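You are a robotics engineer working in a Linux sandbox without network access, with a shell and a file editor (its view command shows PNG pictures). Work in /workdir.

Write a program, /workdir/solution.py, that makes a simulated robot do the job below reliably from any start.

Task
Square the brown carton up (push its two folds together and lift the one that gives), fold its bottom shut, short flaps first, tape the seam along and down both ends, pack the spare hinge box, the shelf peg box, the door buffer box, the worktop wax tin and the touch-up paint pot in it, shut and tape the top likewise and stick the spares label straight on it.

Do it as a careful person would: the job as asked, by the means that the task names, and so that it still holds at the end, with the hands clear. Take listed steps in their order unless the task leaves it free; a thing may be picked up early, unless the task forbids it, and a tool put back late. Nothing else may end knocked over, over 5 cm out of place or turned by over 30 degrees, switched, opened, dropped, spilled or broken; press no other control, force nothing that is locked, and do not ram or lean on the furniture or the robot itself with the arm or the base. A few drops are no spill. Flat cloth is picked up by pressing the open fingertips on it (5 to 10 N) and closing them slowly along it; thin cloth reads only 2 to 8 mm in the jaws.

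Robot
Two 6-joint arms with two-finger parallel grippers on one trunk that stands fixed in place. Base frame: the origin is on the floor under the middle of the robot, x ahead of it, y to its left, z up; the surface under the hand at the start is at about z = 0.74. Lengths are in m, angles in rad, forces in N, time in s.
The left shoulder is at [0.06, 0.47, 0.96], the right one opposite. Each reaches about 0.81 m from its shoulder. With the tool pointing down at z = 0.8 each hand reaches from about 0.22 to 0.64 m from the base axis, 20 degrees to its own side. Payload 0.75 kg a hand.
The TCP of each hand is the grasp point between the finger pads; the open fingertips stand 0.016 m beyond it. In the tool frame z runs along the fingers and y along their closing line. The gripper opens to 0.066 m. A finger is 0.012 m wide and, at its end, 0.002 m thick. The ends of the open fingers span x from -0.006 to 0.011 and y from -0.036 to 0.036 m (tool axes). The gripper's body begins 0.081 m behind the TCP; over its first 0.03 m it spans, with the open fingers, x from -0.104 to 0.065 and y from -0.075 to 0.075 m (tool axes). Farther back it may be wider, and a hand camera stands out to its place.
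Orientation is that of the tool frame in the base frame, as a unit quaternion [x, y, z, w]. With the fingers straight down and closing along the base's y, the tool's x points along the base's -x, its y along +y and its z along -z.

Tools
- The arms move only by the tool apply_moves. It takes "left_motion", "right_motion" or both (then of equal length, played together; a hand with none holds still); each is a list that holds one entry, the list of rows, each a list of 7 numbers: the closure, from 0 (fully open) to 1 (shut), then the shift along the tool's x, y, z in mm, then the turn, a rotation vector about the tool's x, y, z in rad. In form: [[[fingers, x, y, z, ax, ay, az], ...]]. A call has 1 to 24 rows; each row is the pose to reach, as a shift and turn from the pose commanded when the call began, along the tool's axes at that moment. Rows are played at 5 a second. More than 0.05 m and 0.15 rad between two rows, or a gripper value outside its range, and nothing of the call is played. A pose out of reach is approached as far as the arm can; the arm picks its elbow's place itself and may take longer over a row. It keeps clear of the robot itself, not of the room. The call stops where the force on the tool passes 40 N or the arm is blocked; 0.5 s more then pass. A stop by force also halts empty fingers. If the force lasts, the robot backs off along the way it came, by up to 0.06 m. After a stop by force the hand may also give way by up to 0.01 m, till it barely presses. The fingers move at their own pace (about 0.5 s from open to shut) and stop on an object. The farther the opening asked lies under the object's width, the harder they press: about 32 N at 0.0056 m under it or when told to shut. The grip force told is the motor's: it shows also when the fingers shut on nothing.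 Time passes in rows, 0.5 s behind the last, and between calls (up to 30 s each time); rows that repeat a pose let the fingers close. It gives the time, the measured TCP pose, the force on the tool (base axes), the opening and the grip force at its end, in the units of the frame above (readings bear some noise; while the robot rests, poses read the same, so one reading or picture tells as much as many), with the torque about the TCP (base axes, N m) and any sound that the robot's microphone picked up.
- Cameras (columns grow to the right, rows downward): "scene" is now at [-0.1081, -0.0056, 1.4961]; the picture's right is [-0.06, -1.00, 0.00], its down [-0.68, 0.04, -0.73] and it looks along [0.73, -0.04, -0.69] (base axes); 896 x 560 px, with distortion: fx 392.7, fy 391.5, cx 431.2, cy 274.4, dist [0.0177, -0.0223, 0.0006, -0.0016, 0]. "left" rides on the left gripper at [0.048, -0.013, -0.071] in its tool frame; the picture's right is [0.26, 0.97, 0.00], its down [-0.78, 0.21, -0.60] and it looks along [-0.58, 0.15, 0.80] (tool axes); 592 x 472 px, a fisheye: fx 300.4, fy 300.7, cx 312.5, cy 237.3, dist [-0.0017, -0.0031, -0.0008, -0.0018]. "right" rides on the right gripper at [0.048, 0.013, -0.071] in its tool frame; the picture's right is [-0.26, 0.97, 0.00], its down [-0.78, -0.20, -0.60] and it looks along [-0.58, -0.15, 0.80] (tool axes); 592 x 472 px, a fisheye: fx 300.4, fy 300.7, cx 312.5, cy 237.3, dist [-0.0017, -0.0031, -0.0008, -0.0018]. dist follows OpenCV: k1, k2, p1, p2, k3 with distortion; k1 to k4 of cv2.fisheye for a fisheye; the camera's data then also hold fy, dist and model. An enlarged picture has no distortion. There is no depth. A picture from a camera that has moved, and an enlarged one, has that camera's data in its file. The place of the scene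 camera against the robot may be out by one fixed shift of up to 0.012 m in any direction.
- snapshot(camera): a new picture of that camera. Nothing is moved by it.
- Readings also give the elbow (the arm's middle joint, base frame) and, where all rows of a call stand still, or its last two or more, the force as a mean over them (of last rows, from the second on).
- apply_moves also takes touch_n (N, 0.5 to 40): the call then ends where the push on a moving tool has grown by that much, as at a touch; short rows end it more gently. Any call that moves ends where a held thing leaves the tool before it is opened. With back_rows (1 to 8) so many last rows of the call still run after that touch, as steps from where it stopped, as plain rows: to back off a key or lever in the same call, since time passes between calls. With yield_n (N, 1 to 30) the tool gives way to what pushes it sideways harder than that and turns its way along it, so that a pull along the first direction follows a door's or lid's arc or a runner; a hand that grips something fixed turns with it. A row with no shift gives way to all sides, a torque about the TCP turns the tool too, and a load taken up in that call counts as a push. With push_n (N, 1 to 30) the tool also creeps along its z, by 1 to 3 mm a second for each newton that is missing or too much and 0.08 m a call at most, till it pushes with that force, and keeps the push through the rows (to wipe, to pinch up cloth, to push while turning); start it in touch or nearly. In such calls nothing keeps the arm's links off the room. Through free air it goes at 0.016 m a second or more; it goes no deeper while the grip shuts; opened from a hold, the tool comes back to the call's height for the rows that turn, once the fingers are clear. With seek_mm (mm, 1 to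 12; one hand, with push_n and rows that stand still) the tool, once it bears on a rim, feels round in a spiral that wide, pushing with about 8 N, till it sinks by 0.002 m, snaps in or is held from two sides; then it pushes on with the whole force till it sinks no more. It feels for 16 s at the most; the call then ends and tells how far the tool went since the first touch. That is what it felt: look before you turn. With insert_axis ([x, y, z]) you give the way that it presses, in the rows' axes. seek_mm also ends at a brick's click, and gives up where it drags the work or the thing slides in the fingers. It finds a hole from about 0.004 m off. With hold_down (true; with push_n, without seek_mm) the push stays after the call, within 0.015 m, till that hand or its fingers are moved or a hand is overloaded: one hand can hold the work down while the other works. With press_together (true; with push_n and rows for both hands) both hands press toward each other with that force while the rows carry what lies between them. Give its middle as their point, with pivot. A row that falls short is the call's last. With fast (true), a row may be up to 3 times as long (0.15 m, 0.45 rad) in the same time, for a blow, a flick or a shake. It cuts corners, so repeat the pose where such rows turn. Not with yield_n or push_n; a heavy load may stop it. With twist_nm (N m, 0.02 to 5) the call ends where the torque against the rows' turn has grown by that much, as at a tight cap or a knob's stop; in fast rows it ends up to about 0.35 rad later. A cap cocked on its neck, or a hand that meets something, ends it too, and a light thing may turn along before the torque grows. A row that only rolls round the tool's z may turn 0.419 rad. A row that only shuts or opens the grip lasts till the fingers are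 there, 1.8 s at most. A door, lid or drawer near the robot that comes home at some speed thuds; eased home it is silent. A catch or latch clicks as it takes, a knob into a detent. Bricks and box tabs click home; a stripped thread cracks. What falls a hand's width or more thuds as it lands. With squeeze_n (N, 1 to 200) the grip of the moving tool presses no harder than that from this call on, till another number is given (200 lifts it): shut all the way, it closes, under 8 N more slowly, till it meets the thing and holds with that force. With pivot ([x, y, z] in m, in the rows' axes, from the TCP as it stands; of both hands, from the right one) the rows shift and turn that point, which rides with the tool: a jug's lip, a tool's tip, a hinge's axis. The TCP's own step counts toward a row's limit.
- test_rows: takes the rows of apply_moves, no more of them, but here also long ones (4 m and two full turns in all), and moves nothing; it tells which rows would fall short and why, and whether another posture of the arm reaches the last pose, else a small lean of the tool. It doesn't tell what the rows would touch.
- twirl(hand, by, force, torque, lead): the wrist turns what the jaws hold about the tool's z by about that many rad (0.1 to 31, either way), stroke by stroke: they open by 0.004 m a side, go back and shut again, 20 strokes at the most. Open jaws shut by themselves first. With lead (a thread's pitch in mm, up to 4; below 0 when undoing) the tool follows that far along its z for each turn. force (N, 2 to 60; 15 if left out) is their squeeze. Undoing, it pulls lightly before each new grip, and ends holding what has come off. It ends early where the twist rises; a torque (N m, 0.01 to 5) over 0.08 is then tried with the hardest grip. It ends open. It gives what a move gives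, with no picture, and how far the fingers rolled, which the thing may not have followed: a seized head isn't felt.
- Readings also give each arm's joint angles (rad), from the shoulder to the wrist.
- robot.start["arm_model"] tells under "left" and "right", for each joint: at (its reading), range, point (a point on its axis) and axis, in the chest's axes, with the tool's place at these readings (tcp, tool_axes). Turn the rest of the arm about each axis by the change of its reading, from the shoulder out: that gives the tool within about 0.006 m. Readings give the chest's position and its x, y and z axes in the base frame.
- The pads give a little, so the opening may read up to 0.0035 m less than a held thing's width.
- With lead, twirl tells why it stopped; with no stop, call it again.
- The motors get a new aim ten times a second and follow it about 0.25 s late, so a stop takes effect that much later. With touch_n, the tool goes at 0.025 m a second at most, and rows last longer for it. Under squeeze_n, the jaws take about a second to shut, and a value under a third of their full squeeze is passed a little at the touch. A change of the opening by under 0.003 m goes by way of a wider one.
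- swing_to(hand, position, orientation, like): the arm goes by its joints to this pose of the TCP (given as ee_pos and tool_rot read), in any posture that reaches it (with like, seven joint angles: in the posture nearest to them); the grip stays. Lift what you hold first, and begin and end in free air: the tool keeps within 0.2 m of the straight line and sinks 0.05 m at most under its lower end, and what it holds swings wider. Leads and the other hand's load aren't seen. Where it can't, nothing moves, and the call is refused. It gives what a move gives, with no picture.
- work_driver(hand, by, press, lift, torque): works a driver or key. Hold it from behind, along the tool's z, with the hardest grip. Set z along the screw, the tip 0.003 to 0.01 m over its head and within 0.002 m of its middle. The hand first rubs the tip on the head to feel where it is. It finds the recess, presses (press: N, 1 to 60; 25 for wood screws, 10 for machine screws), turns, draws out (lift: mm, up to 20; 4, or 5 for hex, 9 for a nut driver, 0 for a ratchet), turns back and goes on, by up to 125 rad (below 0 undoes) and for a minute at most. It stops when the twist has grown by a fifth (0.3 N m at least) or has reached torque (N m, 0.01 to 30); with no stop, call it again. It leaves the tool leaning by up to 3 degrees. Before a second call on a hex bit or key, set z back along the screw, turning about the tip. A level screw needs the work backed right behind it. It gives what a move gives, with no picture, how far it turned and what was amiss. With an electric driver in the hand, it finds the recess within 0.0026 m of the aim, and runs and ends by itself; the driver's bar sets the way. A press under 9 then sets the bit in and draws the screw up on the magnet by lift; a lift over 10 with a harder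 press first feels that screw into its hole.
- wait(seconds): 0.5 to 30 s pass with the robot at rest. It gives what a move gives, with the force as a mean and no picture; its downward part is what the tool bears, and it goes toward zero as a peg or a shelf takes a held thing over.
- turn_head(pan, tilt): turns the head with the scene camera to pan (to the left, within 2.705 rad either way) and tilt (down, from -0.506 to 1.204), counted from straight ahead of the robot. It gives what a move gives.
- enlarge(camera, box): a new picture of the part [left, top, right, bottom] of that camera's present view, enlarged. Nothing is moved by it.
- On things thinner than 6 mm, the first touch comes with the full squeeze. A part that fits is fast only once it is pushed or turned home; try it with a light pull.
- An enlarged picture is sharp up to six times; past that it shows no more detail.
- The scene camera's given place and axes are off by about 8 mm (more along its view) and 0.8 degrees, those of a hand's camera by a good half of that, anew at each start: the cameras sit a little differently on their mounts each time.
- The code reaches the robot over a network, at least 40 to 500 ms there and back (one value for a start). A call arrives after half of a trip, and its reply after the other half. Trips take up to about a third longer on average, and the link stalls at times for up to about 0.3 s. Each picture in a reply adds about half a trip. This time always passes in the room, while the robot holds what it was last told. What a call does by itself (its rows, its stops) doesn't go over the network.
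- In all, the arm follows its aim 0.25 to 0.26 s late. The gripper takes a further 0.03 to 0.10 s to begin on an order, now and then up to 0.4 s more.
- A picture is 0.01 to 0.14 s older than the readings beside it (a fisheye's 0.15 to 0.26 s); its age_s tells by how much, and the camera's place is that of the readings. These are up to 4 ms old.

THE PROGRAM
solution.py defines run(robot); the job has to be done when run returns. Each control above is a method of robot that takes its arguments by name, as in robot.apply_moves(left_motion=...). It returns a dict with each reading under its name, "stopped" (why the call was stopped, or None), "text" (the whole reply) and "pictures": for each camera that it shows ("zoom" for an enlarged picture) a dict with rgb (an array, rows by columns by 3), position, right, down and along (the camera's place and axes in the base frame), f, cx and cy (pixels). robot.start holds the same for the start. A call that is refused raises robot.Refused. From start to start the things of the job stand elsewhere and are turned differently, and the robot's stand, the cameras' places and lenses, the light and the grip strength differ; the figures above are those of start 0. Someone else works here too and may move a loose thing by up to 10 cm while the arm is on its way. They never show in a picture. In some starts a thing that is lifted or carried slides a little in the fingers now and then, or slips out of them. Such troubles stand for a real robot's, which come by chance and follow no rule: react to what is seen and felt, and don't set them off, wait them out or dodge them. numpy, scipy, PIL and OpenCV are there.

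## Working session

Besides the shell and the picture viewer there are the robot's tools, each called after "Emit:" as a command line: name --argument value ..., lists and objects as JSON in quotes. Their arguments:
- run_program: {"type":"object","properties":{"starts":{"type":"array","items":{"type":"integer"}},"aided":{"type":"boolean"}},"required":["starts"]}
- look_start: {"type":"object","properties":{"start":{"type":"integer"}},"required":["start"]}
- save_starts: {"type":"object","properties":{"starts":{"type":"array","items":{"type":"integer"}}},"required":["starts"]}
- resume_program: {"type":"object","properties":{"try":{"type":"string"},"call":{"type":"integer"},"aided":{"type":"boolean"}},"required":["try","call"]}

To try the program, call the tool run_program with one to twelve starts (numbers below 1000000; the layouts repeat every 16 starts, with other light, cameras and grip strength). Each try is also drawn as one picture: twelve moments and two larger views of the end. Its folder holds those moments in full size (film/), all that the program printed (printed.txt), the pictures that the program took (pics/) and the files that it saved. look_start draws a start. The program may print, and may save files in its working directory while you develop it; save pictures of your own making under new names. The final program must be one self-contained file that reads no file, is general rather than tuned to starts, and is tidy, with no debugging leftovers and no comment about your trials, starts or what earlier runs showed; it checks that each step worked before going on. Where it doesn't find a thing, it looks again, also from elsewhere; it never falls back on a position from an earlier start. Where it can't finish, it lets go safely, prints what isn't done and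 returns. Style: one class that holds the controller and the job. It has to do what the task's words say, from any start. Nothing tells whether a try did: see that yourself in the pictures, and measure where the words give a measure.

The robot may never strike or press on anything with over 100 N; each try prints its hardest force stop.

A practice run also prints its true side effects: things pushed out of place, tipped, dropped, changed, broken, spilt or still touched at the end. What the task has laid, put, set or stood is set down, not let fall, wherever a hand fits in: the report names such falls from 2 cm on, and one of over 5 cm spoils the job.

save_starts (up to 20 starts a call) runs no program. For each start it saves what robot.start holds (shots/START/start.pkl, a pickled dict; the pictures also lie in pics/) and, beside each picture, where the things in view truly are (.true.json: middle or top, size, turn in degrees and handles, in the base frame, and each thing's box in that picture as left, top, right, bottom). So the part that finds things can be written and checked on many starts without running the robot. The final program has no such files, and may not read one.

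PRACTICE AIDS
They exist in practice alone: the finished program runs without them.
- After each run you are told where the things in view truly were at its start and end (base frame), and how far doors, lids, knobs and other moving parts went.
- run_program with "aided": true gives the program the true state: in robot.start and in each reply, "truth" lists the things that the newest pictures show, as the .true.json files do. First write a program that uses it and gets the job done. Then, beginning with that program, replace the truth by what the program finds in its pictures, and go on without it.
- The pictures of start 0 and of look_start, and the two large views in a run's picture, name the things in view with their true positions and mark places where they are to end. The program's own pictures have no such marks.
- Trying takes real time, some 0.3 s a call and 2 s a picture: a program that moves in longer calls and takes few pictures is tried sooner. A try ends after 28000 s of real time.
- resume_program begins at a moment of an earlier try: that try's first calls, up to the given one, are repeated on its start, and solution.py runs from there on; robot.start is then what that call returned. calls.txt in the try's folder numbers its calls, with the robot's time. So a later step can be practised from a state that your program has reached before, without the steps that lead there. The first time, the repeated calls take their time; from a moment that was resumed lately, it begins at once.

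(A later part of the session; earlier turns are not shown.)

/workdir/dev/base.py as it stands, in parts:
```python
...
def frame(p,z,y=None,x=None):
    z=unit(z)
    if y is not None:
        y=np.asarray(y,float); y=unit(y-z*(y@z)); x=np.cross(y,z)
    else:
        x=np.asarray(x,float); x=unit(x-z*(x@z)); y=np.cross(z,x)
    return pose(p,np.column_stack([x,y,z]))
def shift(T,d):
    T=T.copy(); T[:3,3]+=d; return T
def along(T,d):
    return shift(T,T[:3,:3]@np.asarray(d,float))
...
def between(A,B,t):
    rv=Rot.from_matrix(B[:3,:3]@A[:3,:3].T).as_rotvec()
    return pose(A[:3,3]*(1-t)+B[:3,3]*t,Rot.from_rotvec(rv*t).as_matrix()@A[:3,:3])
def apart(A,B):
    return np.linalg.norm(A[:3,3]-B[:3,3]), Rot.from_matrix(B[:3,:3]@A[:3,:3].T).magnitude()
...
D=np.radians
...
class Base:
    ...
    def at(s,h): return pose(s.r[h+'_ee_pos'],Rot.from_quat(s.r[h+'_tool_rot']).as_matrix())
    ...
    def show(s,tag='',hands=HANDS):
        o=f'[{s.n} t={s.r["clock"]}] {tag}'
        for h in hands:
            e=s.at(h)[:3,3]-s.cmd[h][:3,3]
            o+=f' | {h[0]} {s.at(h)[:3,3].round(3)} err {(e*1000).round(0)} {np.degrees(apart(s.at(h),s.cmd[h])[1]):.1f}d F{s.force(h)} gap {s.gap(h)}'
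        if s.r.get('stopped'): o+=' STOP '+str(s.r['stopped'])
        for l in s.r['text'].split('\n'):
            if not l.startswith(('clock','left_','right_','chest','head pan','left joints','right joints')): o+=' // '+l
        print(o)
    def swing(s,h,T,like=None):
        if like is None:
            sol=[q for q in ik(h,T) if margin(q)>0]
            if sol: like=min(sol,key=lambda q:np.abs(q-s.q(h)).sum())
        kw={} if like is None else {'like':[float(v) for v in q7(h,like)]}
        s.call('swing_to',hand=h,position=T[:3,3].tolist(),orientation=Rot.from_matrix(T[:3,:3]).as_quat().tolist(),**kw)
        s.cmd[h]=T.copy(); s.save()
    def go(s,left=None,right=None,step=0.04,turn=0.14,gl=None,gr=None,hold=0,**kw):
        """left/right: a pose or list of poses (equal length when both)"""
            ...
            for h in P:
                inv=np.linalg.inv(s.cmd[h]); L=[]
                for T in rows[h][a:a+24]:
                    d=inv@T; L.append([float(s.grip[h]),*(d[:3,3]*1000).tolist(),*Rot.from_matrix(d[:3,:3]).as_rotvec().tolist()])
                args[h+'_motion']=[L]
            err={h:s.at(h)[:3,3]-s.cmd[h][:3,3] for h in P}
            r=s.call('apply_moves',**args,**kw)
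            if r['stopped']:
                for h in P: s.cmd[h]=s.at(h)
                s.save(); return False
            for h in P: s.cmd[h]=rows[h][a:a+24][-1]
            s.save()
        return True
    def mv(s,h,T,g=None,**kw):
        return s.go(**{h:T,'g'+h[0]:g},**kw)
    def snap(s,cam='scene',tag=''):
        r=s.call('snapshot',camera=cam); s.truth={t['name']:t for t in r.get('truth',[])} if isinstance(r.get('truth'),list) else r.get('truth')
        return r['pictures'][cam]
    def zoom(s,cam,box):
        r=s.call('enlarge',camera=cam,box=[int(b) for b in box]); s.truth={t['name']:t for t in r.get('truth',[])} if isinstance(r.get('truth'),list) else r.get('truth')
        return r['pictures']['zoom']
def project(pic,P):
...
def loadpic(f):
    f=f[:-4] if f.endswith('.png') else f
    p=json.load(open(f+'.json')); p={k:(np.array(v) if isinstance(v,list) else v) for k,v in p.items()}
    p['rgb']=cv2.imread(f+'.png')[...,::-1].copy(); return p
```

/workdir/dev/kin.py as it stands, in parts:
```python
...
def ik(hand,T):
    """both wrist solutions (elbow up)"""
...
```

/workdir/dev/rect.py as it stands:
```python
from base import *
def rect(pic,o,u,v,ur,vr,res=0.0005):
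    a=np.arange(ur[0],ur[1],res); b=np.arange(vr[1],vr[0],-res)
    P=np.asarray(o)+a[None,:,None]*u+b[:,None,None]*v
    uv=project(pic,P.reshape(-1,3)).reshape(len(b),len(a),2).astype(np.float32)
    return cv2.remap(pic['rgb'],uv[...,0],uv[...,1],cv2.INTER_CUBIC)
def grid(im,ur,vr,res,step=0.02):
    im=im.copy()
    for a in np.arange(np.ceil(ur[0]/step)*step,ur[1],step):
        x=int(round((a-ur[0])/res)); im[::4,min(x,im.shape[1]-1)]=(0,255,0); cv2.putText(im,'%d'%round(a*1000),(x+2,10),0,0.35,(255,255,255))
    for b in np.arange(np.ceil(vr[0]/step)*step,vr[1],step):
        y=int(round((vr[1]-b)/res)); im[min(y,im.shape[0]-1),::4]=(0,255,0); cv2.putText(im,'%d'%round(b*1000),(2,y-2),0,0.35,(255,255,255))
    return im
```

View /workdir/tmp/m.png

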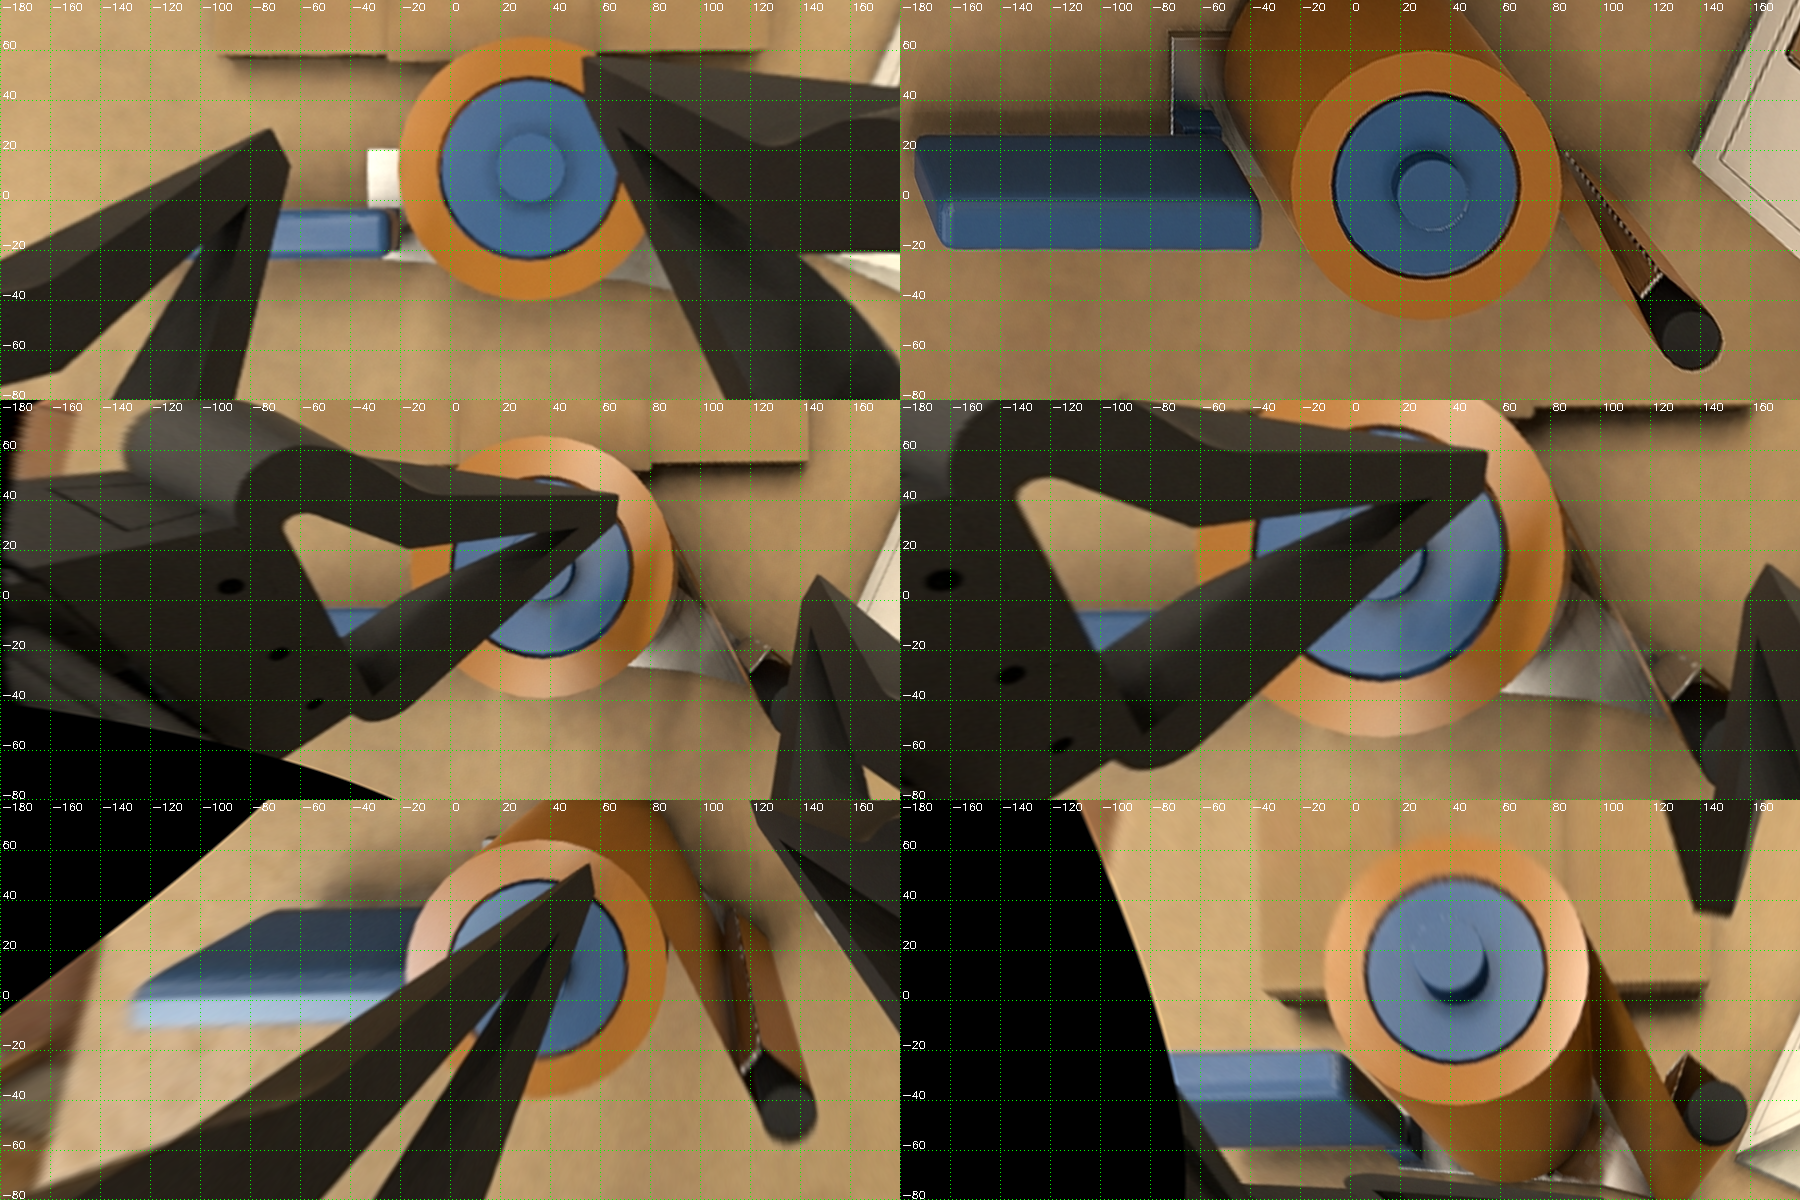

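```bash
cd /workdir/dev; python3 -c "
from rect import *
ims=[]
ur=(-.55,.95);vr=(0.1,0.95);res=0.0032
for s in range(16):
    p=loadpic(f'../shots/{s}/pics/000_scene')
    im=rect(p,[0,0,0.74],np.array([0,-1,0.]),np.array([1.,0,0]),ur,vr,res)
    for h,c in (('left',(255,0,0)),('right',(0,0,255))):
        for r in (0.6,0.74):
            cv2.circle(im,(int((-SH[h][1]-ur[0])/res),int((vr[1]-0.06)/res)),int(r/res),c,1)
    im=grid(im,ur,vr,res,0.2); cv2.putText(im,str(s),(30,40),0,0.8,(255,255,0),2)
    ims.append(im)
cv2.imwrite('../tmp/m.png',np.vstack([np.hstack(ims[i:i+4]) for i in (0,4,8,12)])[...,::-1])
"
```

```text
(no output)
```

View /workdir/tmp/m.png

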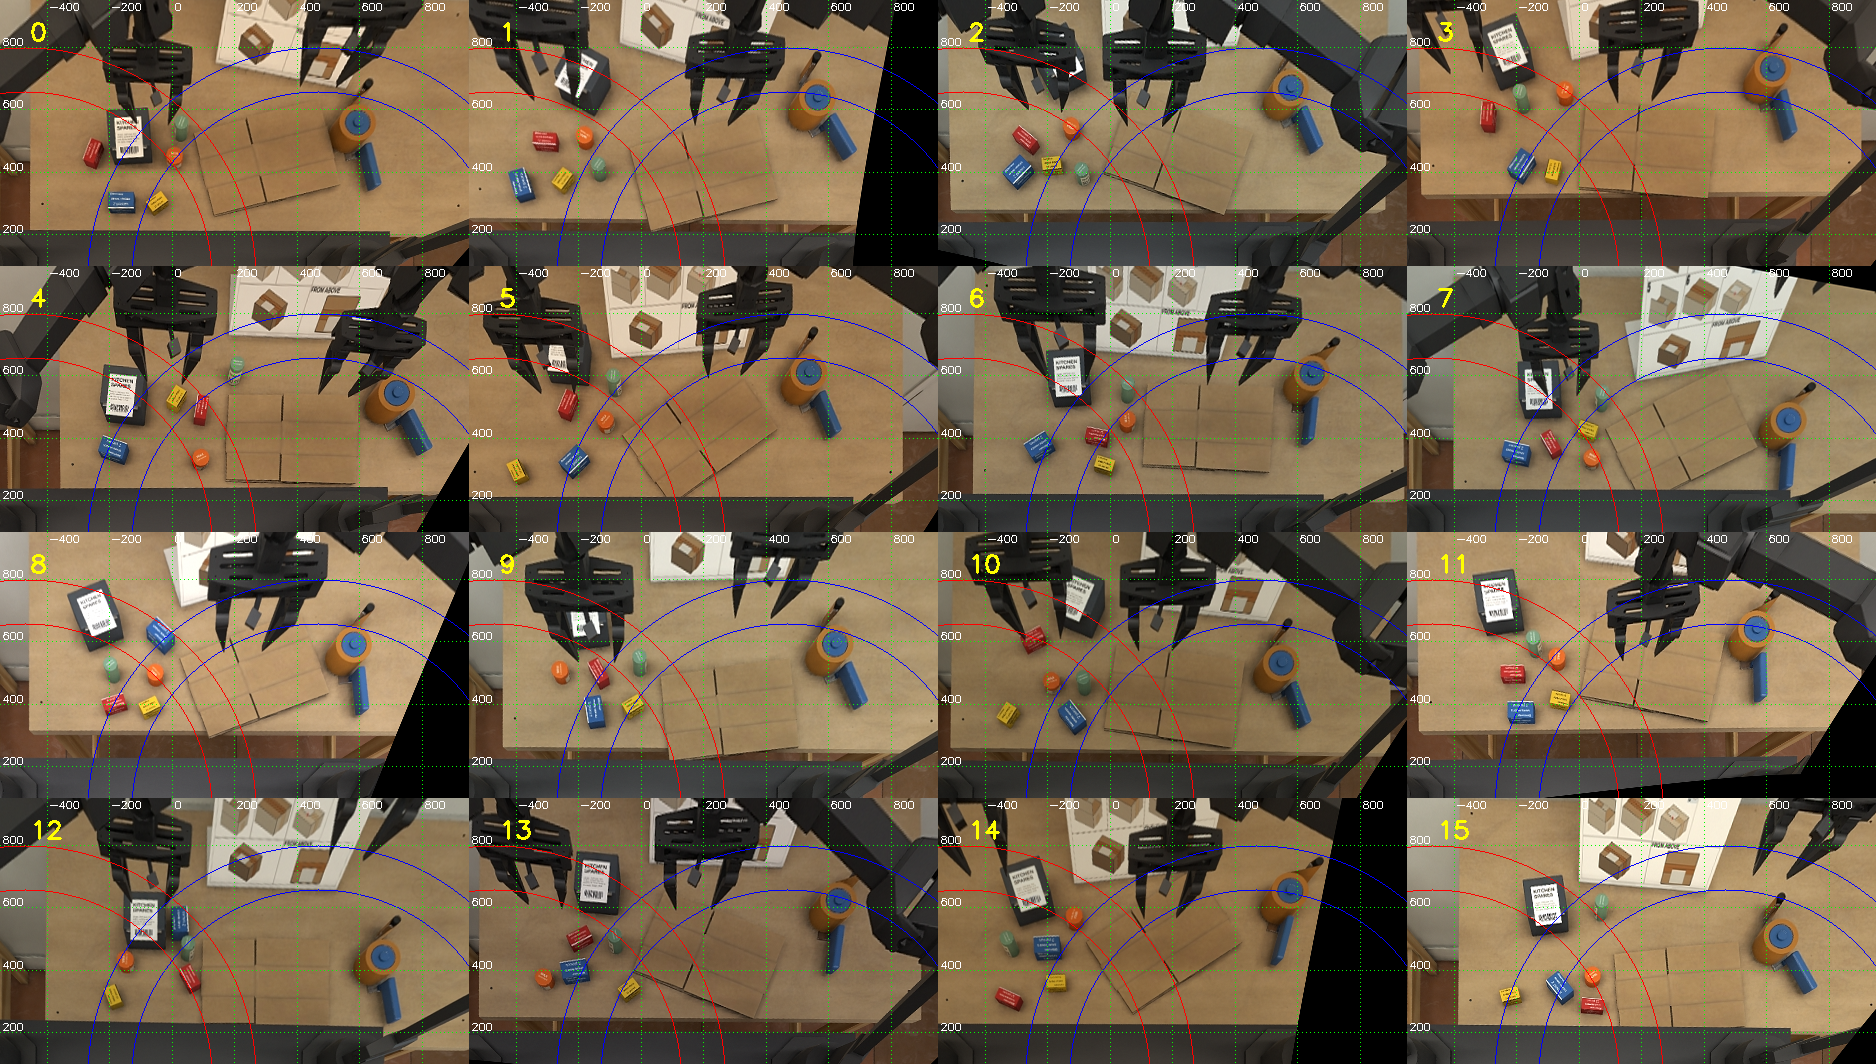

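```bash
cd /workdir; cat >> dev/base.py <<'EOF'
def tsum(s):
    T=s.truth or {}; o=[]
    for n,t in T.items():
        if 'moves' in t: o.append(n.replace('brown carton ','').replace(' flap','')+':%g'%t['now'])
    c=T.get('brown carton')
    print('   truth',' '.join(o), '' if not c else (c['centre'],c['yaw'],c['tilt']), 'inside',T.get('brown carton inside',{}).get('top'))
def lookat(s,P,half=0.3,cam='scene'):
    pic=s.st.get('scenepic')
    if pic is None:
        pic={k:v for k,v in s.snap('scene').items() if k!='rgb'}; s.st['scenepic']=pic
    uv=project(pic,P)[0]; w=half*pic['f']/np.linalg.norm(np.array(P)-pic['position']); h=w*560/896
    z=s.zoom('scene',[max(uv[0]-w,0),max(uv[1]-h,0),min(uv[0]+w,896),min(uv[1]+h,560)]); tsum(s); return z
Base.look=lookat
EOF
cat > solution.py <<'EOF'
import sys; sys.path.insert(0,'/workdir/dev')
from base import *
Z=np.array([0,0,1.])
def run(robot):
    s=Base(robot)
    C=np.array([0.446,-0.131,0.74]); yaw=D(-95); a=np.array([np.cos(yaw),np.sin(yaw),0]); b=np.array([-a[1],a[0],0])
    def tip(p,z,y): T=frame(p,z,y=y); return along(T,[0,0,-0.016])
    tl=D(20); tr=D(25)
    L=tip(C-0.135*a,-Z*np.cos(tl)+a*np.sin(tl),b); R=tip(C+0.31*a,-Z*np.cos(tr)-a*np.sin(tr),-b)
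    print(ik('left',L),ik('right',R))
    s.swing('left',shift(L,[0,0,0.15])); s.swing('right',shift(R,[0,0,0.15]))
    s.go(shift(L,[0,0,0.03]),shift(R,[0,0,0.03])); s.show()
    for h,T in (('left',L),('right',R)):
        s.mv(h,shift(T,[0,0,-0.02]),step=0.004,touch_n=3); s.show('touch')
        s.mv(h,shift(s.cmd[h],[0,0,0.001])); s.show('after')
    s.look(C+0.08*a+0.08*Z)
    s.snap('left'); s.snap('right')
    L=s.cmd['left']; R=s.cmd['right']
    s.go(shift(L,0.012*a),shift(R,-0.018*a),step=0.005); s.show('near')
    for i in range(4):
        s.mv('right',shift(s.cmd['right'],-0.004*a),step=0.005); s.show('push')
    s.look(C+0.08*a+0.08*Z)
    print(time.time()-s.t0)
EOF
```

```text
(no output)
```

Emit:
run_program --starts '[3]' --aided true

```text
start 3: the program ran to its end; ended at 19 s after 17 calls; force stops 0; side effects: spares carton right is still touched; picture: runs/004_start3/film.png
truly, at the start (base frame, m): brown carton middle [0.446, -0.131, 0.742], turned -95.0 degrees; spare hinge box middle [0.383, 0.174, 0.757], turned -34.0 degrees; brown carton inside top [0.402, -0.126, 0.828], turned -95.0 degrees; shelf peg box middle [0.367, 0.077, 0.753], turned 166.0 degrees; door buffer box middle [0.536, 0.276, 0.755], turned 175.0 degrees; worktop wax tin middle [0.608, 0.039, 0.753], turned 162.0 degrees; touch-up paint pot middle [0.581, 0.171, 0.765], turned 164.0 degrees; spares label middle [0.675, 0.196, 0.815], turned -68.0 degrees; brown carton left bottom flap middle [0.36, -0.087, 0.749], turned to 0.0 degrees (shut 90.0, open 0.0); brown carton front bottom flap middle [0.353, -0.122, 0.742], turned to 0.0 degrees (shut 90.0, open 0.0); brown carton left wall middle [0.45, -0.096, 0.749], turned to 2.0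 degrees (shut 90.0, open 0.0); brown carton back bottom flap middle [0.337, -0.291, 0.752], turned to 0.0 degrees (shut 90.0, open 0.0); brown carton back wall middle [0.431, -0.3, 0.752], turned to 178.0 degrees (shut 90.0, open 0.0); brown carton left top flap middle [0.539, -0.104, 0.749], turned to 0.0 degrees (shut 90.0, open 0.0); brown carton right bottom flap middle [0.338, -0.326, 0.745], turned to -0.0 degrees (shut 90.0, open 0.0); brown carton front top flap middle [0.54, -0.139, 0.742], turned to 0.0 degrees (shut 90.0, open 0.0)
truly, at the end (base frame, m): brown carton middle [0.446, -0.114, 0.742], turned -94.0 degrees; spare hinge box middle [0.383, 0.174, 0.757], turned -34.0 degrees; brown carton inside top [0.401, -0.111, 0.828], turned -94.0 degrees; shelf peg box middle [0.367, 0.077, 0.753], turned 166.0 degrees; door buffer box middle [0.536, 0.276, 0.755], turned 175.0 degrees; worktop wax tin middle [0.608, 0.039, 0.753], turned 162.0 degrees; touch-up paint pot middle [0.581, 0.171, 0.765], turned 164.0 degrees; spares label middle [0.675, 0.196, 0.815], turned -68.0 degrees; brown carton left wall middle [0.448, -0.079, 0.749], turned to 2.0 degrees (shut 90.0, open 0.0); brown carton right wall middle [0.432, -0.319, 0.745], turned to 2.0 degrees (shut 90.0, open 0.0); brown carton left top flap middle [0.538, -0.085, 0.749], turned to 0.0 degrees (shut 90.0, open 0.0); brown carton right bottom flap middle [0.343, -0.313, 0.745], turned to -0.0 degrees (shut 90.0, open 0.0); brown carton back wall middle [0.435, -0.284, 0.752], turned to 178.0 degrees (shut 90.0, open 0.0); brown carton left bottom flap middle [0.359, -0.073, 0.749], turned to 0.0 degrees (shut 90.0, open 0.0); brown carton right top flap middle [0.522, -0.325, 0.745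], turned to -0.0 degrees (shut 90.0, open 0.0); brown carton front top flap middle [0.54, -0.121, 0.742], turned to 0.0 degrees (shut 90.0, open 0.0)
truly, parts that move: brown carton left bottom flap turns from 90 (shut) to 0 (open) degrees: 0 at the start, 0 to 0 on the way, 0 at the end; brown carton front bottom flap turns from 90 (shut) to 0 (open) degrees: 0 at the start, 0 to 0 on the way, 0 at the end; brown carton left wall turns from 90 (shut) to 0 (open) degrees: 2 at the start, 2 to 2 on the way, 2 at the end; brown carton back bottom flap turns from 90 (shut) to 0 (open) degrees: 0 at the start, 0 to 0 on the way, 0 at the end; brown carton back wall turns from 90 (shut) to 0 (open) degrees: 178 at the start, 178 to 178 on the way, 178 at the end; brown carton left top flap turns from 90 (shut) to 0 (open) degrees: 0 at the start, 0 to 0 on the way, 0 at the end; brown carton right bottom flap turns from 90 (shut) to 0 (open) degrees: -0 at the start, -0 to -0 on the way, -0 at the end; brown carton front top flap turns from 90 (shut) to 0 (open) degrees: 0 at the start, 0 to 0 on the way, 0 at the end
F[-1.   1.1  2.5] gap 0.0655 | r [ 0.415 -0.445  0.783] err [-4.  2. -2.] 0.6d F[-0.2  0.5 -0.8] gap 0.0661 STOP stopped in row 7 (left hand): the force on the tool changed by as much as was asked; the commanded pose now lies on the row's line, as far along as the tool got // stopped in row 7 (left hand): the force on the tool changed by as much as was asked; the commanded pose now lies on the row's line, as far along as the tool got
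[5 t=9.3] after | l [0.458 0.014 0.759] err [-0.  0. -1.] 0.0d F[-0.4 -0.5  2.2] gap 0.0657 | r [ 0.415 -0.445  0.783] err [-4.  2. -2.] 0.6d F[-1.   0.  -0.7] gap 0.0661
[6 t=11.8] touch | l [0.458 0.014 0.759] err [-0.  0. -1.] 0.0d F[ 0.8 -1.3  0.6] gap 0.0661 | r [ 0.415 -0.445  0.759] err [0. 0. 0.] 0.0d F[-0.1  0.9  3. ] gap 0.0661 STOP stopped in row 9 (right hand): the force on the tool changed by as much as was asked; the commanded pose now lies on the row's line, as far along as the tool got // stopped in row 9 (right hand): the force on the tool changed by as much as was asked; the commanded pose now lies on the row's line, as far along as the tool got
[7 t=12.8] after | l [0.458 0.014 0.759] err [-0.  0. -1.] 0.0d F[ 0.7 -1.   0.3] gap 0.0661 | r [ 0.415 -0.445  0.759] err [ 0.  0. -1.] 0.0d F[0.2 0.4 3.2] gap 0.0661
   truth left wall:2 right bottom:-0 back wall:178 left top:0 left bottom:0 back bottom:0 back top:0 front top:0 ([0.446, -0.131, 0.742], -95.0, 0) inside [0.402, -0.126, 0.828]
[12 t=15.4] near | l [0.459 0.005 0.763] err [2. 3. 3.] 0.3d F[-3.8  3.7 -0.2] gap 0.0661 | r [ 0.417 -0.43   0.76 ] err [ 1. -2. -1.] 0.2d F[-0.2 -0.4 -0.7] gap 0.0661
[13 t=16.3] push | l [0.459 0.005 0.763] err [2. 3. 3.] 0.3d F[-2.6  3.6  1.7] gap 0.0661 | r [ 0.418 -0.426  0.759] err [ 1. -2. -1.] 0.3d F[ 1.6 -0.1 -1.3] gap 0.0661
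[14 t=17.2] push | l [0.459 0.005 0.763] err [2. 3. 3.] 0.3d F[-3.1  3.9  0.9] gap 0.0661 | r [ 0.418 -0.422  0.759] err [ 1. -3. -1.] 0.3d F[ 0.7 -1.6 -0.8] gap 0.0661
[15 t=18.1] push | l [0.459 0.004 0.763] err [2. 3. 3.] 0.3d F[-2.4  3.4  0.3] gap 0.0661 | r [ 0.419 -0.418  0.759] err [ 1. -3. -1.] 0.3d F[-0.2 -0.6  0. ] gap 0.0661
[16 t=19.1] push | l [0.459 0.004 0.763] err [2. 2. 3.] 0.3d F[-3.2  2.9  1. ] gap 0.0661 | r [ 0.419 -0.414  0.759] err [ 1. -3. -1.] 0.3d F[ 0.1  0.3 -0.8] gap 0.0661
   truth left wall:2 right wall:2 left top:0 right bottom:-0 back wall:178 left bottom:0 right top:-0 front top:0 ([0.446, -0.115, 0.742], -94.0, 0) inside [0.401, -0.112, 0.828]
15.146620273590088
```

```bash
cd /workdir; python3 dev/mont.py last -4 2 800
```

```text
/workdir/runs/004_start3 4 (1600, 1274)
```

View /workdir/tmp/m.png

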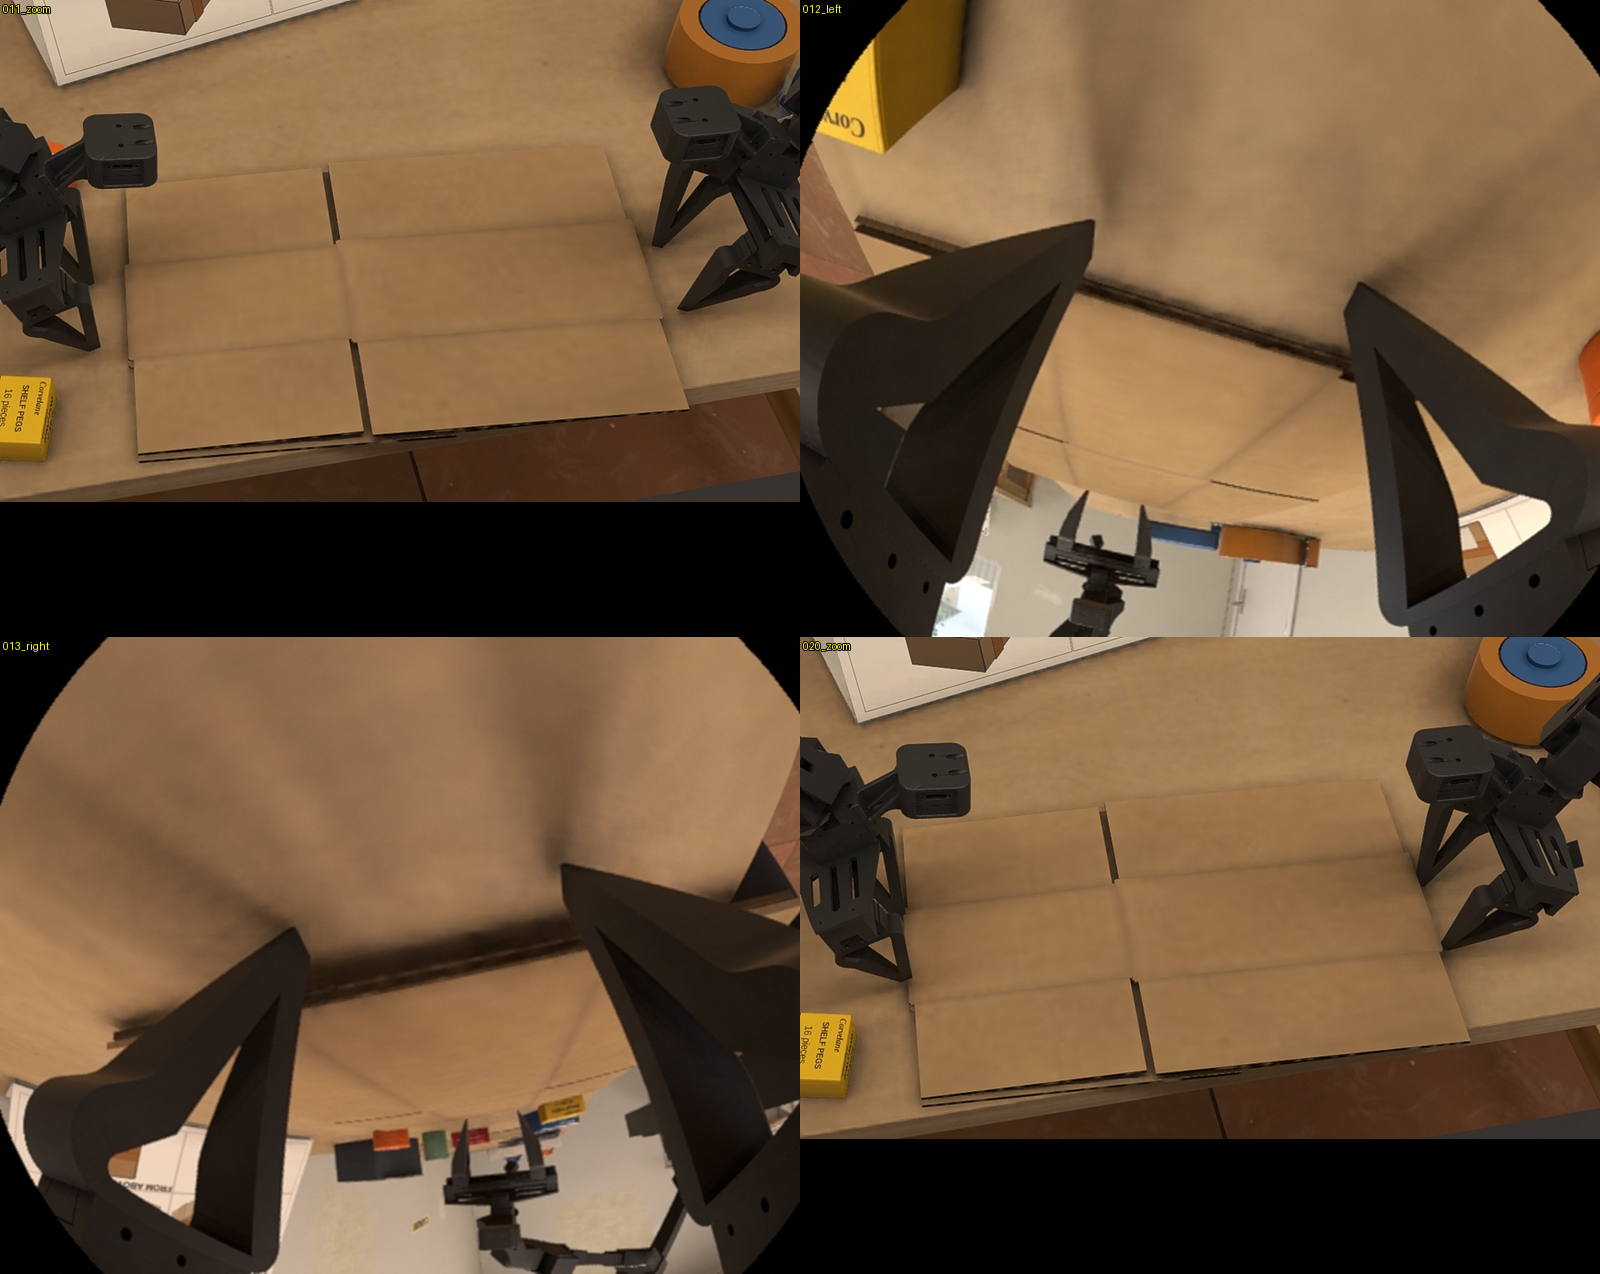

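```bash
cd /workdir; python3 - <<'EOF'
import re
t=open('dev/base.py').read()
t=t.replace("""                for h in P: s.cmd[h]=s.at(h)
""","""                import re
                m=re.search(r'row (\\d+)',r['stopped']); k=int(m.group(1))-1 if m else 0
                for h in P:
                    path=[s.cmd[h]]+rows[h][a:a+24]; M=s.at(h)
                    c=[between(path[i],path[i+1],t) for i in range(max(0,k-2),min(k+1,len(path)-1)) for t in np.linspace(0,1,21)]
                    if 'on the row' in r['stopped'] and c: s.cmd[h]=min(c,key=lambda T:np.dot(apart(T,M),[1,.02]))
                    else: s.cmd[h]=M
""")
t=t.replace("""o+=' STOP '+str(s.r['stopped'])""","""o+=' STOP '+str(s.r['stopped'])[:(30 if 'as much as was asked' in s.r['stopped'] else 300)]""")
t=t.replace("('clock','left_',","('stopped in','clock','left_',")
open('dev/base.py','w').write(t)
EOF
cat > solution.py <<'EOF'
import sys; sys.path.insert(0,'/workdir/dev')
from base import *
Z=np.array([0,0,1.])
def run(robot):
    s=Base(robot)
    C=np.array([0.446,-0.131,0.74]); yaw=D(-95); a=np.array([np.cos(yaw),np.sin(yaw),0]); b=np.array([-a[1],a[0],0])
    def tip(p,z,y): T=frame(p,z,y=y); return along(T,[0,0,-0.016])
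    tl=D(45); tr=D(45)
    L=tip(C-0.125*a,-Z*np.cos(tl)+a*np.sin(tl),b); R=tip(C+0.30*a,-Z*np.cos(tr)-a*np.sin(tr),-b)
    s.swing('left',shift(L,[0,0,0.15])); s.swing('right',shift(R,[0,0,0.15]))
    s.go(shift(L,[0,0,0.03]),shift(R,[0,0,0.03]))
    for h,T in (('left',L),('right',R)):
        s.mv(h,shift(T,[0,0,-0.02]),step=0.004,touch_n=3); s.show('touch',[h])
    s.mv('right',shift(s.cmd['right'],-0.05*a+0.002*Z),step=0.004,touch_n=4); s.show('push')
    s.look(C+0.08*a+0.08*Z)
    R=s.cmd['right']; th0=D(2)
    for th in (10,20,35,50,65,80,90):
        t=D(th); P=[shift(R,0.17*((np.cos(x)-np.cos(th0))*a+(np.sin(x)-np.sin(th0))*Z)-0.003*a) for x in [t]]
        s.mv('right',P,step=0.01); s.show('arc %d'%th)
        if th in (20,50,80,90): s.look(C+0.08*a+0.08*Z)
EOF
```

```text
(no output)
```

Emit:
run_program --starts '[3]' --aided true

```text
start 3: the program ran to its end; ended at 25 s after 19 calls; force stops 0; side effects: none; picture: runs/005_start3/film.png
truly, at the start (base frame, m): brown carton middle [0.446, -0.131, 0.742], turned -95.0 degrees; spare hinge box middle [0.383, 0.174, 0.757], turned -34.0 degrees; brown carton inside top [0.402, -0.126, 0.828], turned -95.0 degrees; shelf peg box middle [0.367, 0.077, 0.753], turned 166.0 degrees; door buffer box middle [0.536, 0.276, 0.755], turned 175.0 degrees; worktop wax tin middle [0.608, 0.039, 0.753], turned 162.0 degrees; touch-up paint pot middle [0.581, 0.171, 0.765], turned 164.0 degrees; spares label middle [0.675, 0.196, 0.815], turned -68.0 degrees; brown carton left bottom flap middle [0.36, -0.087, 0.749], turned to 0.0 degrees (shut 90.0, open 0.0); brown carton front bottom flap middle [0.353, -0.122, 0.742], turned to 0.0 degrees (shut 90.0, open 0.0); brown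 carton left wall middle [0.45, -0.096, 0.749], turned to 2.0 degrees (shut 90.0, open 0.0); brown carton back bottom flap middle [0.337, -0.291, 0.752], turned to 0.0 degrees (shut 90.0, open 0.0); brown carton back wall middle [0.431, -0.3, 0.752], turned to 178.0 degrees (shut 90.0, open 0.0); brown carton left top flap middle [0.539, -0.104, 0.749], turned to 0.0 degrees (shut 90.0, open 0.0); brown carton right bottom flap middle [0.338, -0.326, 0.745], turned to -0.0 degrees (shut 90.0, open 0.0); brown carton front top flap middle [0.54, -0.139, 0.742], turned to 0.0 degrees (shut 90.0, open 0.0)
truly, at the end (base frame, m): brown carton middle [0.446, -0.131, 0.742], turned -95.0 degrees; spare hinge box middle [0.383, 0.174, 0.757], turned -34.0 degrees; brown carton inside top [0.402, -0.126, 0.828], turned -95.0 degrees; shelf peg box middle [0.367, 0.077, 0.753], turned 166.0 degrees; door buffer box middle [0.536, 0.276, 0.755], turned 175.0 degrees; worktop wax tin middle [0.608, 0.039, 0.753], turned 162.0 degrees; touch-up paint pot middle [0.581, 0.171, 0.765], turned 164.0 degrees; spares label middle [0.675, 0.196, 0.815], turned -68.0 degrees; brown carton left wall middle [0.45, -0.096, 0.749], turned to 2.0 degrees (shut 90.0, open 0.0); brown carton left top flap middle [0.539, -0.104, 0.749], turned to 0.0 degrees (shut 90.0, open 0.0); brown carton left bottom flap middle [0.36, -0.087, 0.749], turned to 0.0 degrees (shut 90.0, open 0.0); brown carton back wall middle [0.431, -0.3, 0.752], turned to 178.0 degrees (shut 90.0, open 0.0); brown carton front top flap middle [0.54, -0.139, 0.742], turned to 0.0 degrees (shut 90.0, open 0.0); brown carton front bottom flap middle [0.353, -0.122, 0.742], turned to 0.0 degrees (shut 90.0, open 0.0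); brown carton back bottom flap middle [0.337, -0.291, 0.752], turned to 0.0 degrees (shut 90.0, open 0.0); brown carton back top flap middle [0.524, -0.308, 0.752], turned to 0.0 degrees (shut 90.0, open 0.0)
truly, parts that move: brown carton left bottom flap turns from 90 (shut) to 0 (open) degrees: 0 at the start, 0 to 0 on the way, 0 at the end; brown carton front bottom flap turns from 90 (shut) to 0 (open) degrees: 0 at the start, 0 to 0 on the way, 0 at the end; brown carton left wall turns from 90 (shut) to 0 (open) degrees: 2 at the start, 2 to 2 on the way, 2 at the end; brown carton back bottom flap turns from 90 (shut) to 0 (open) degrees: 0 at the start, 0 to 0 on the way, 0 at the end; brown carton back wall turns from 90 (shut) to 0 (open) degrees: 178 at the start, 178 to 178 on the way, 178 at the end; brown carton left top flap turns from 90 (shut) to 0 (open) degrees: 0 at the start, 0 to 0 on the way, 0 at the end; brown carton right bottom flap turns from 90 (shut) to 0 (open) degrees: -0 at the start, -0 to -0 on the way, -0 at the end; brown carton front top flap turns from 90 (shut) to 0 (open) degrees: 0 at the start, 0 to 0 on the way, 0 at the end
3  2. ] gap 0.0663 STOP stopped in row 6 (left hand): 
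[5 t=11.1] touch | r [ 0.412 -0.439  0.758] err [-7.  2. -0.] 0.8d F[-2.7 -1.6  4.3] gap 0.0657 STOP stopped in row 8 (right hand):
[6 t=12.6] push | l [0.455 0.012 0.755] err [-3.  7. -3.] 1.5d F[-0.8  0.8  0.1] gap 0.0663 | r [ 0.414 -0.438  0.758] err [-5. -0.  0.] 0.6d F[-0.2  0.3  0.1] gap 0.066 STOP stopped in row 4 (right hand):
   truth left wall:2 right bottom:-0 back wall:178 left top:0 left bottom:0 back bottom:0 back top:0 front top:0 ([0.446, -0.131, 0.742], -95.0, 0) inside [0.402, -0.126, 0.828]
[9 t=14.5] arc 10 | l [0.455 0.012 0.755] err [-3.  7. -3.] 1.5d F[-0.8  0.4 -0.2] gap 0.0663 | r [ 0.415 -0.436  0.778] err [-5. -4. -3.] 0.8d F[ 1.4 -1.5 -2.1] gap 0.066
[10 t=15.8] arc 20 | l [0.455 0.012 0.755] err [-3.  7. -3.] 1.5d F[-1.4 -0.1 -1.1] gap 0.0663 | r [ 0.416 -0.428  0.807] err [-4. -4. -3.] 0.8d F[ 2.3 -0.9 -2.1] gap 0.066
   truth left wall:2 back wall:178 right bottom:-0 left top:0 left bottom:0 back bottom:0 back top:0 front top:0 ([0.446, -0.131, 0.742], -95.0, 0) inside [0.402, -0.126, 0.828]
[12 t=17.8] arc 35 | l [0.455 0.012 0.755] err [-3.  7. -3.] 1.5d F[-0.5  0.3  0.5] gap 0.0663 | r [ 0.419 -0.408  0.846] err [-3. -4. -4.] 0.8d F[ 0.8 -0.8 -1. ] gap 0.066
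[13 t=19.6] arc 50 | l [0.455 0.012 0.755] err [-3.  7. -3.] 1.5d F[-1.2  0.   0.6] gap 0.0663 | r [ 0.419 -0.377  0.876] err [-6. -3. -6.] 1.1d F[-0.1 -0.1 -2.2] gap 0.066
   truth left wall:2 left top:0 left bottom:0 back wall:178 right bottom:-0 back bottom:0 front top:0 front bottom:0 ([0.446, -0.131, 0.742], -95.0, 0) inside [0.402, -0.126, 0.828]
[15 t=21.5] arc 65 | l [0.455 0.012 0.755] err [-3.  7. -3.] 1.5d F[-0.3  0.6  0.5] gap 0.0663 | r [ 0.42  -0.341  0.898] err [-9. -4. -8.] 1.7d F[-0.3 -0.8 -1.3] gap 0.066
[16 t=23.2] arc 80 | l [0.455 0.012 0.755] err [-3.  7. -3.] 1.5d F[-0.6 -0.6  0.3] gap 0.0663 | r [ 0.423 -0.299  0.91 ] err [-9. -5. -9.] 1.9d F[-0.3  0.1 -1.3] gap 0.066
   truth left wall:2 left top:0 left bottom:0 back wall:178 front top:0 front bottom:0 back bottom:0 right bottom:-0 ([0.446, -0.131, 0.742], -95.0, 0) inside [0.402, -0.126, 0.828]
[18 t=24.8] arc 90 | l [0.455 0.012 0.755] err [-3.  7. -3.] 1.5d F[-0.3 -0.2 -0.1] gap 0.0663 | r [ 0.426 -0.27   0.917] err [-9. -5. -5.] 1.3d F[-1.7 -0.9  0.2] gap 0.066
   truth left wall:2 left top:0 left bottom:0 back wall:178 front top:0 front bottom:0 back bottom:0 back top:0 ([0.446, -0.131, 0.742], -95.0, 0) inside [0.402, -0.126, 0.828]
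```

```bash
cd /workdir; python3 dev/mont.py last zoom 3 560
```

```text
/workdir/runs/005_start3 5 (1680, 702)
```

View /workdir/tmp/m.png

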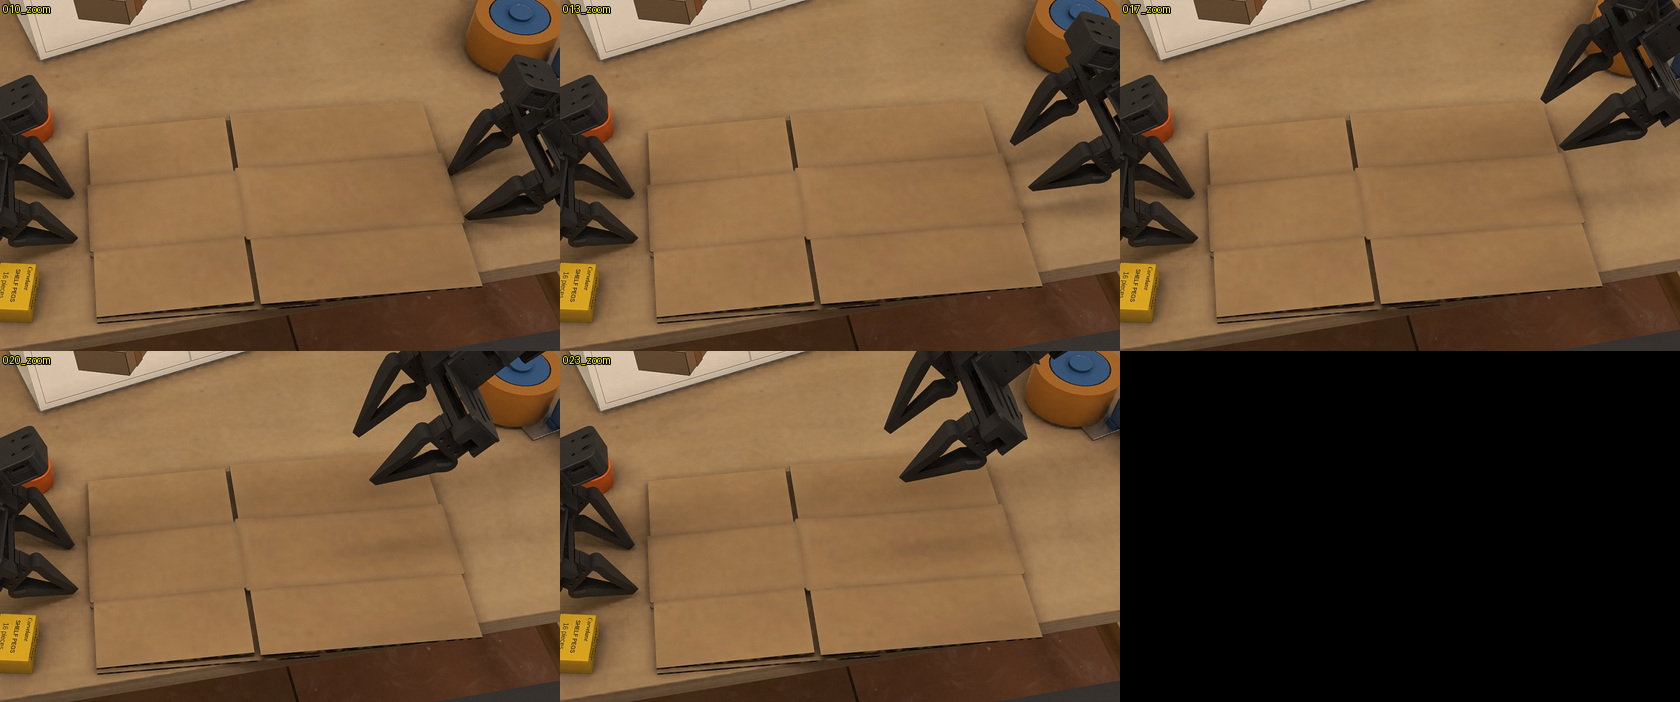

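```bash
cd /workdir; cat > solution.py <<'EOF'
import sys; sys.path.insert(0,'/workdir/dev')
from base import *
Z=np.array([0,0,1.])
def run(robot):
    s=Base(robot)
    C=np.array([0.446,-0.131,0.74]); yaw=D(-95); a=np.array([np.cos(yaw),np.sin(yaw),0]); b=np.array([-a[1],a[0],0])
    s.go(shift(s.cmd['left'],0.012*a+0.002*Z),shift(s.cmd['right'],-0.008*a+0.003*Z),step=0.004); s.show('push')
    for i in range(3):
        s.mv('right',shift(s.cmd['right'],-0.005*a),step=0.004); s.show('push')
    s.look(C+0.08*a+0.08*Z)
    R=s.cmd['right']; th0=D(2)
    for th in (10,20,35,50,65,80,90):
        t=D(th); P=[shift(R,0.17*((np.cos(x)-np.cos(th0))*a+(np.sin(x)-np.sin(th0))*Z)) for x in [t]]
        s.mv('right',P,step=0.01); s.show('arc %d'%th)
        if th in (10,20,50,80,90): s.look(C+0.08*a+0.08*Z)
EOF
```

```text
(no output)
```

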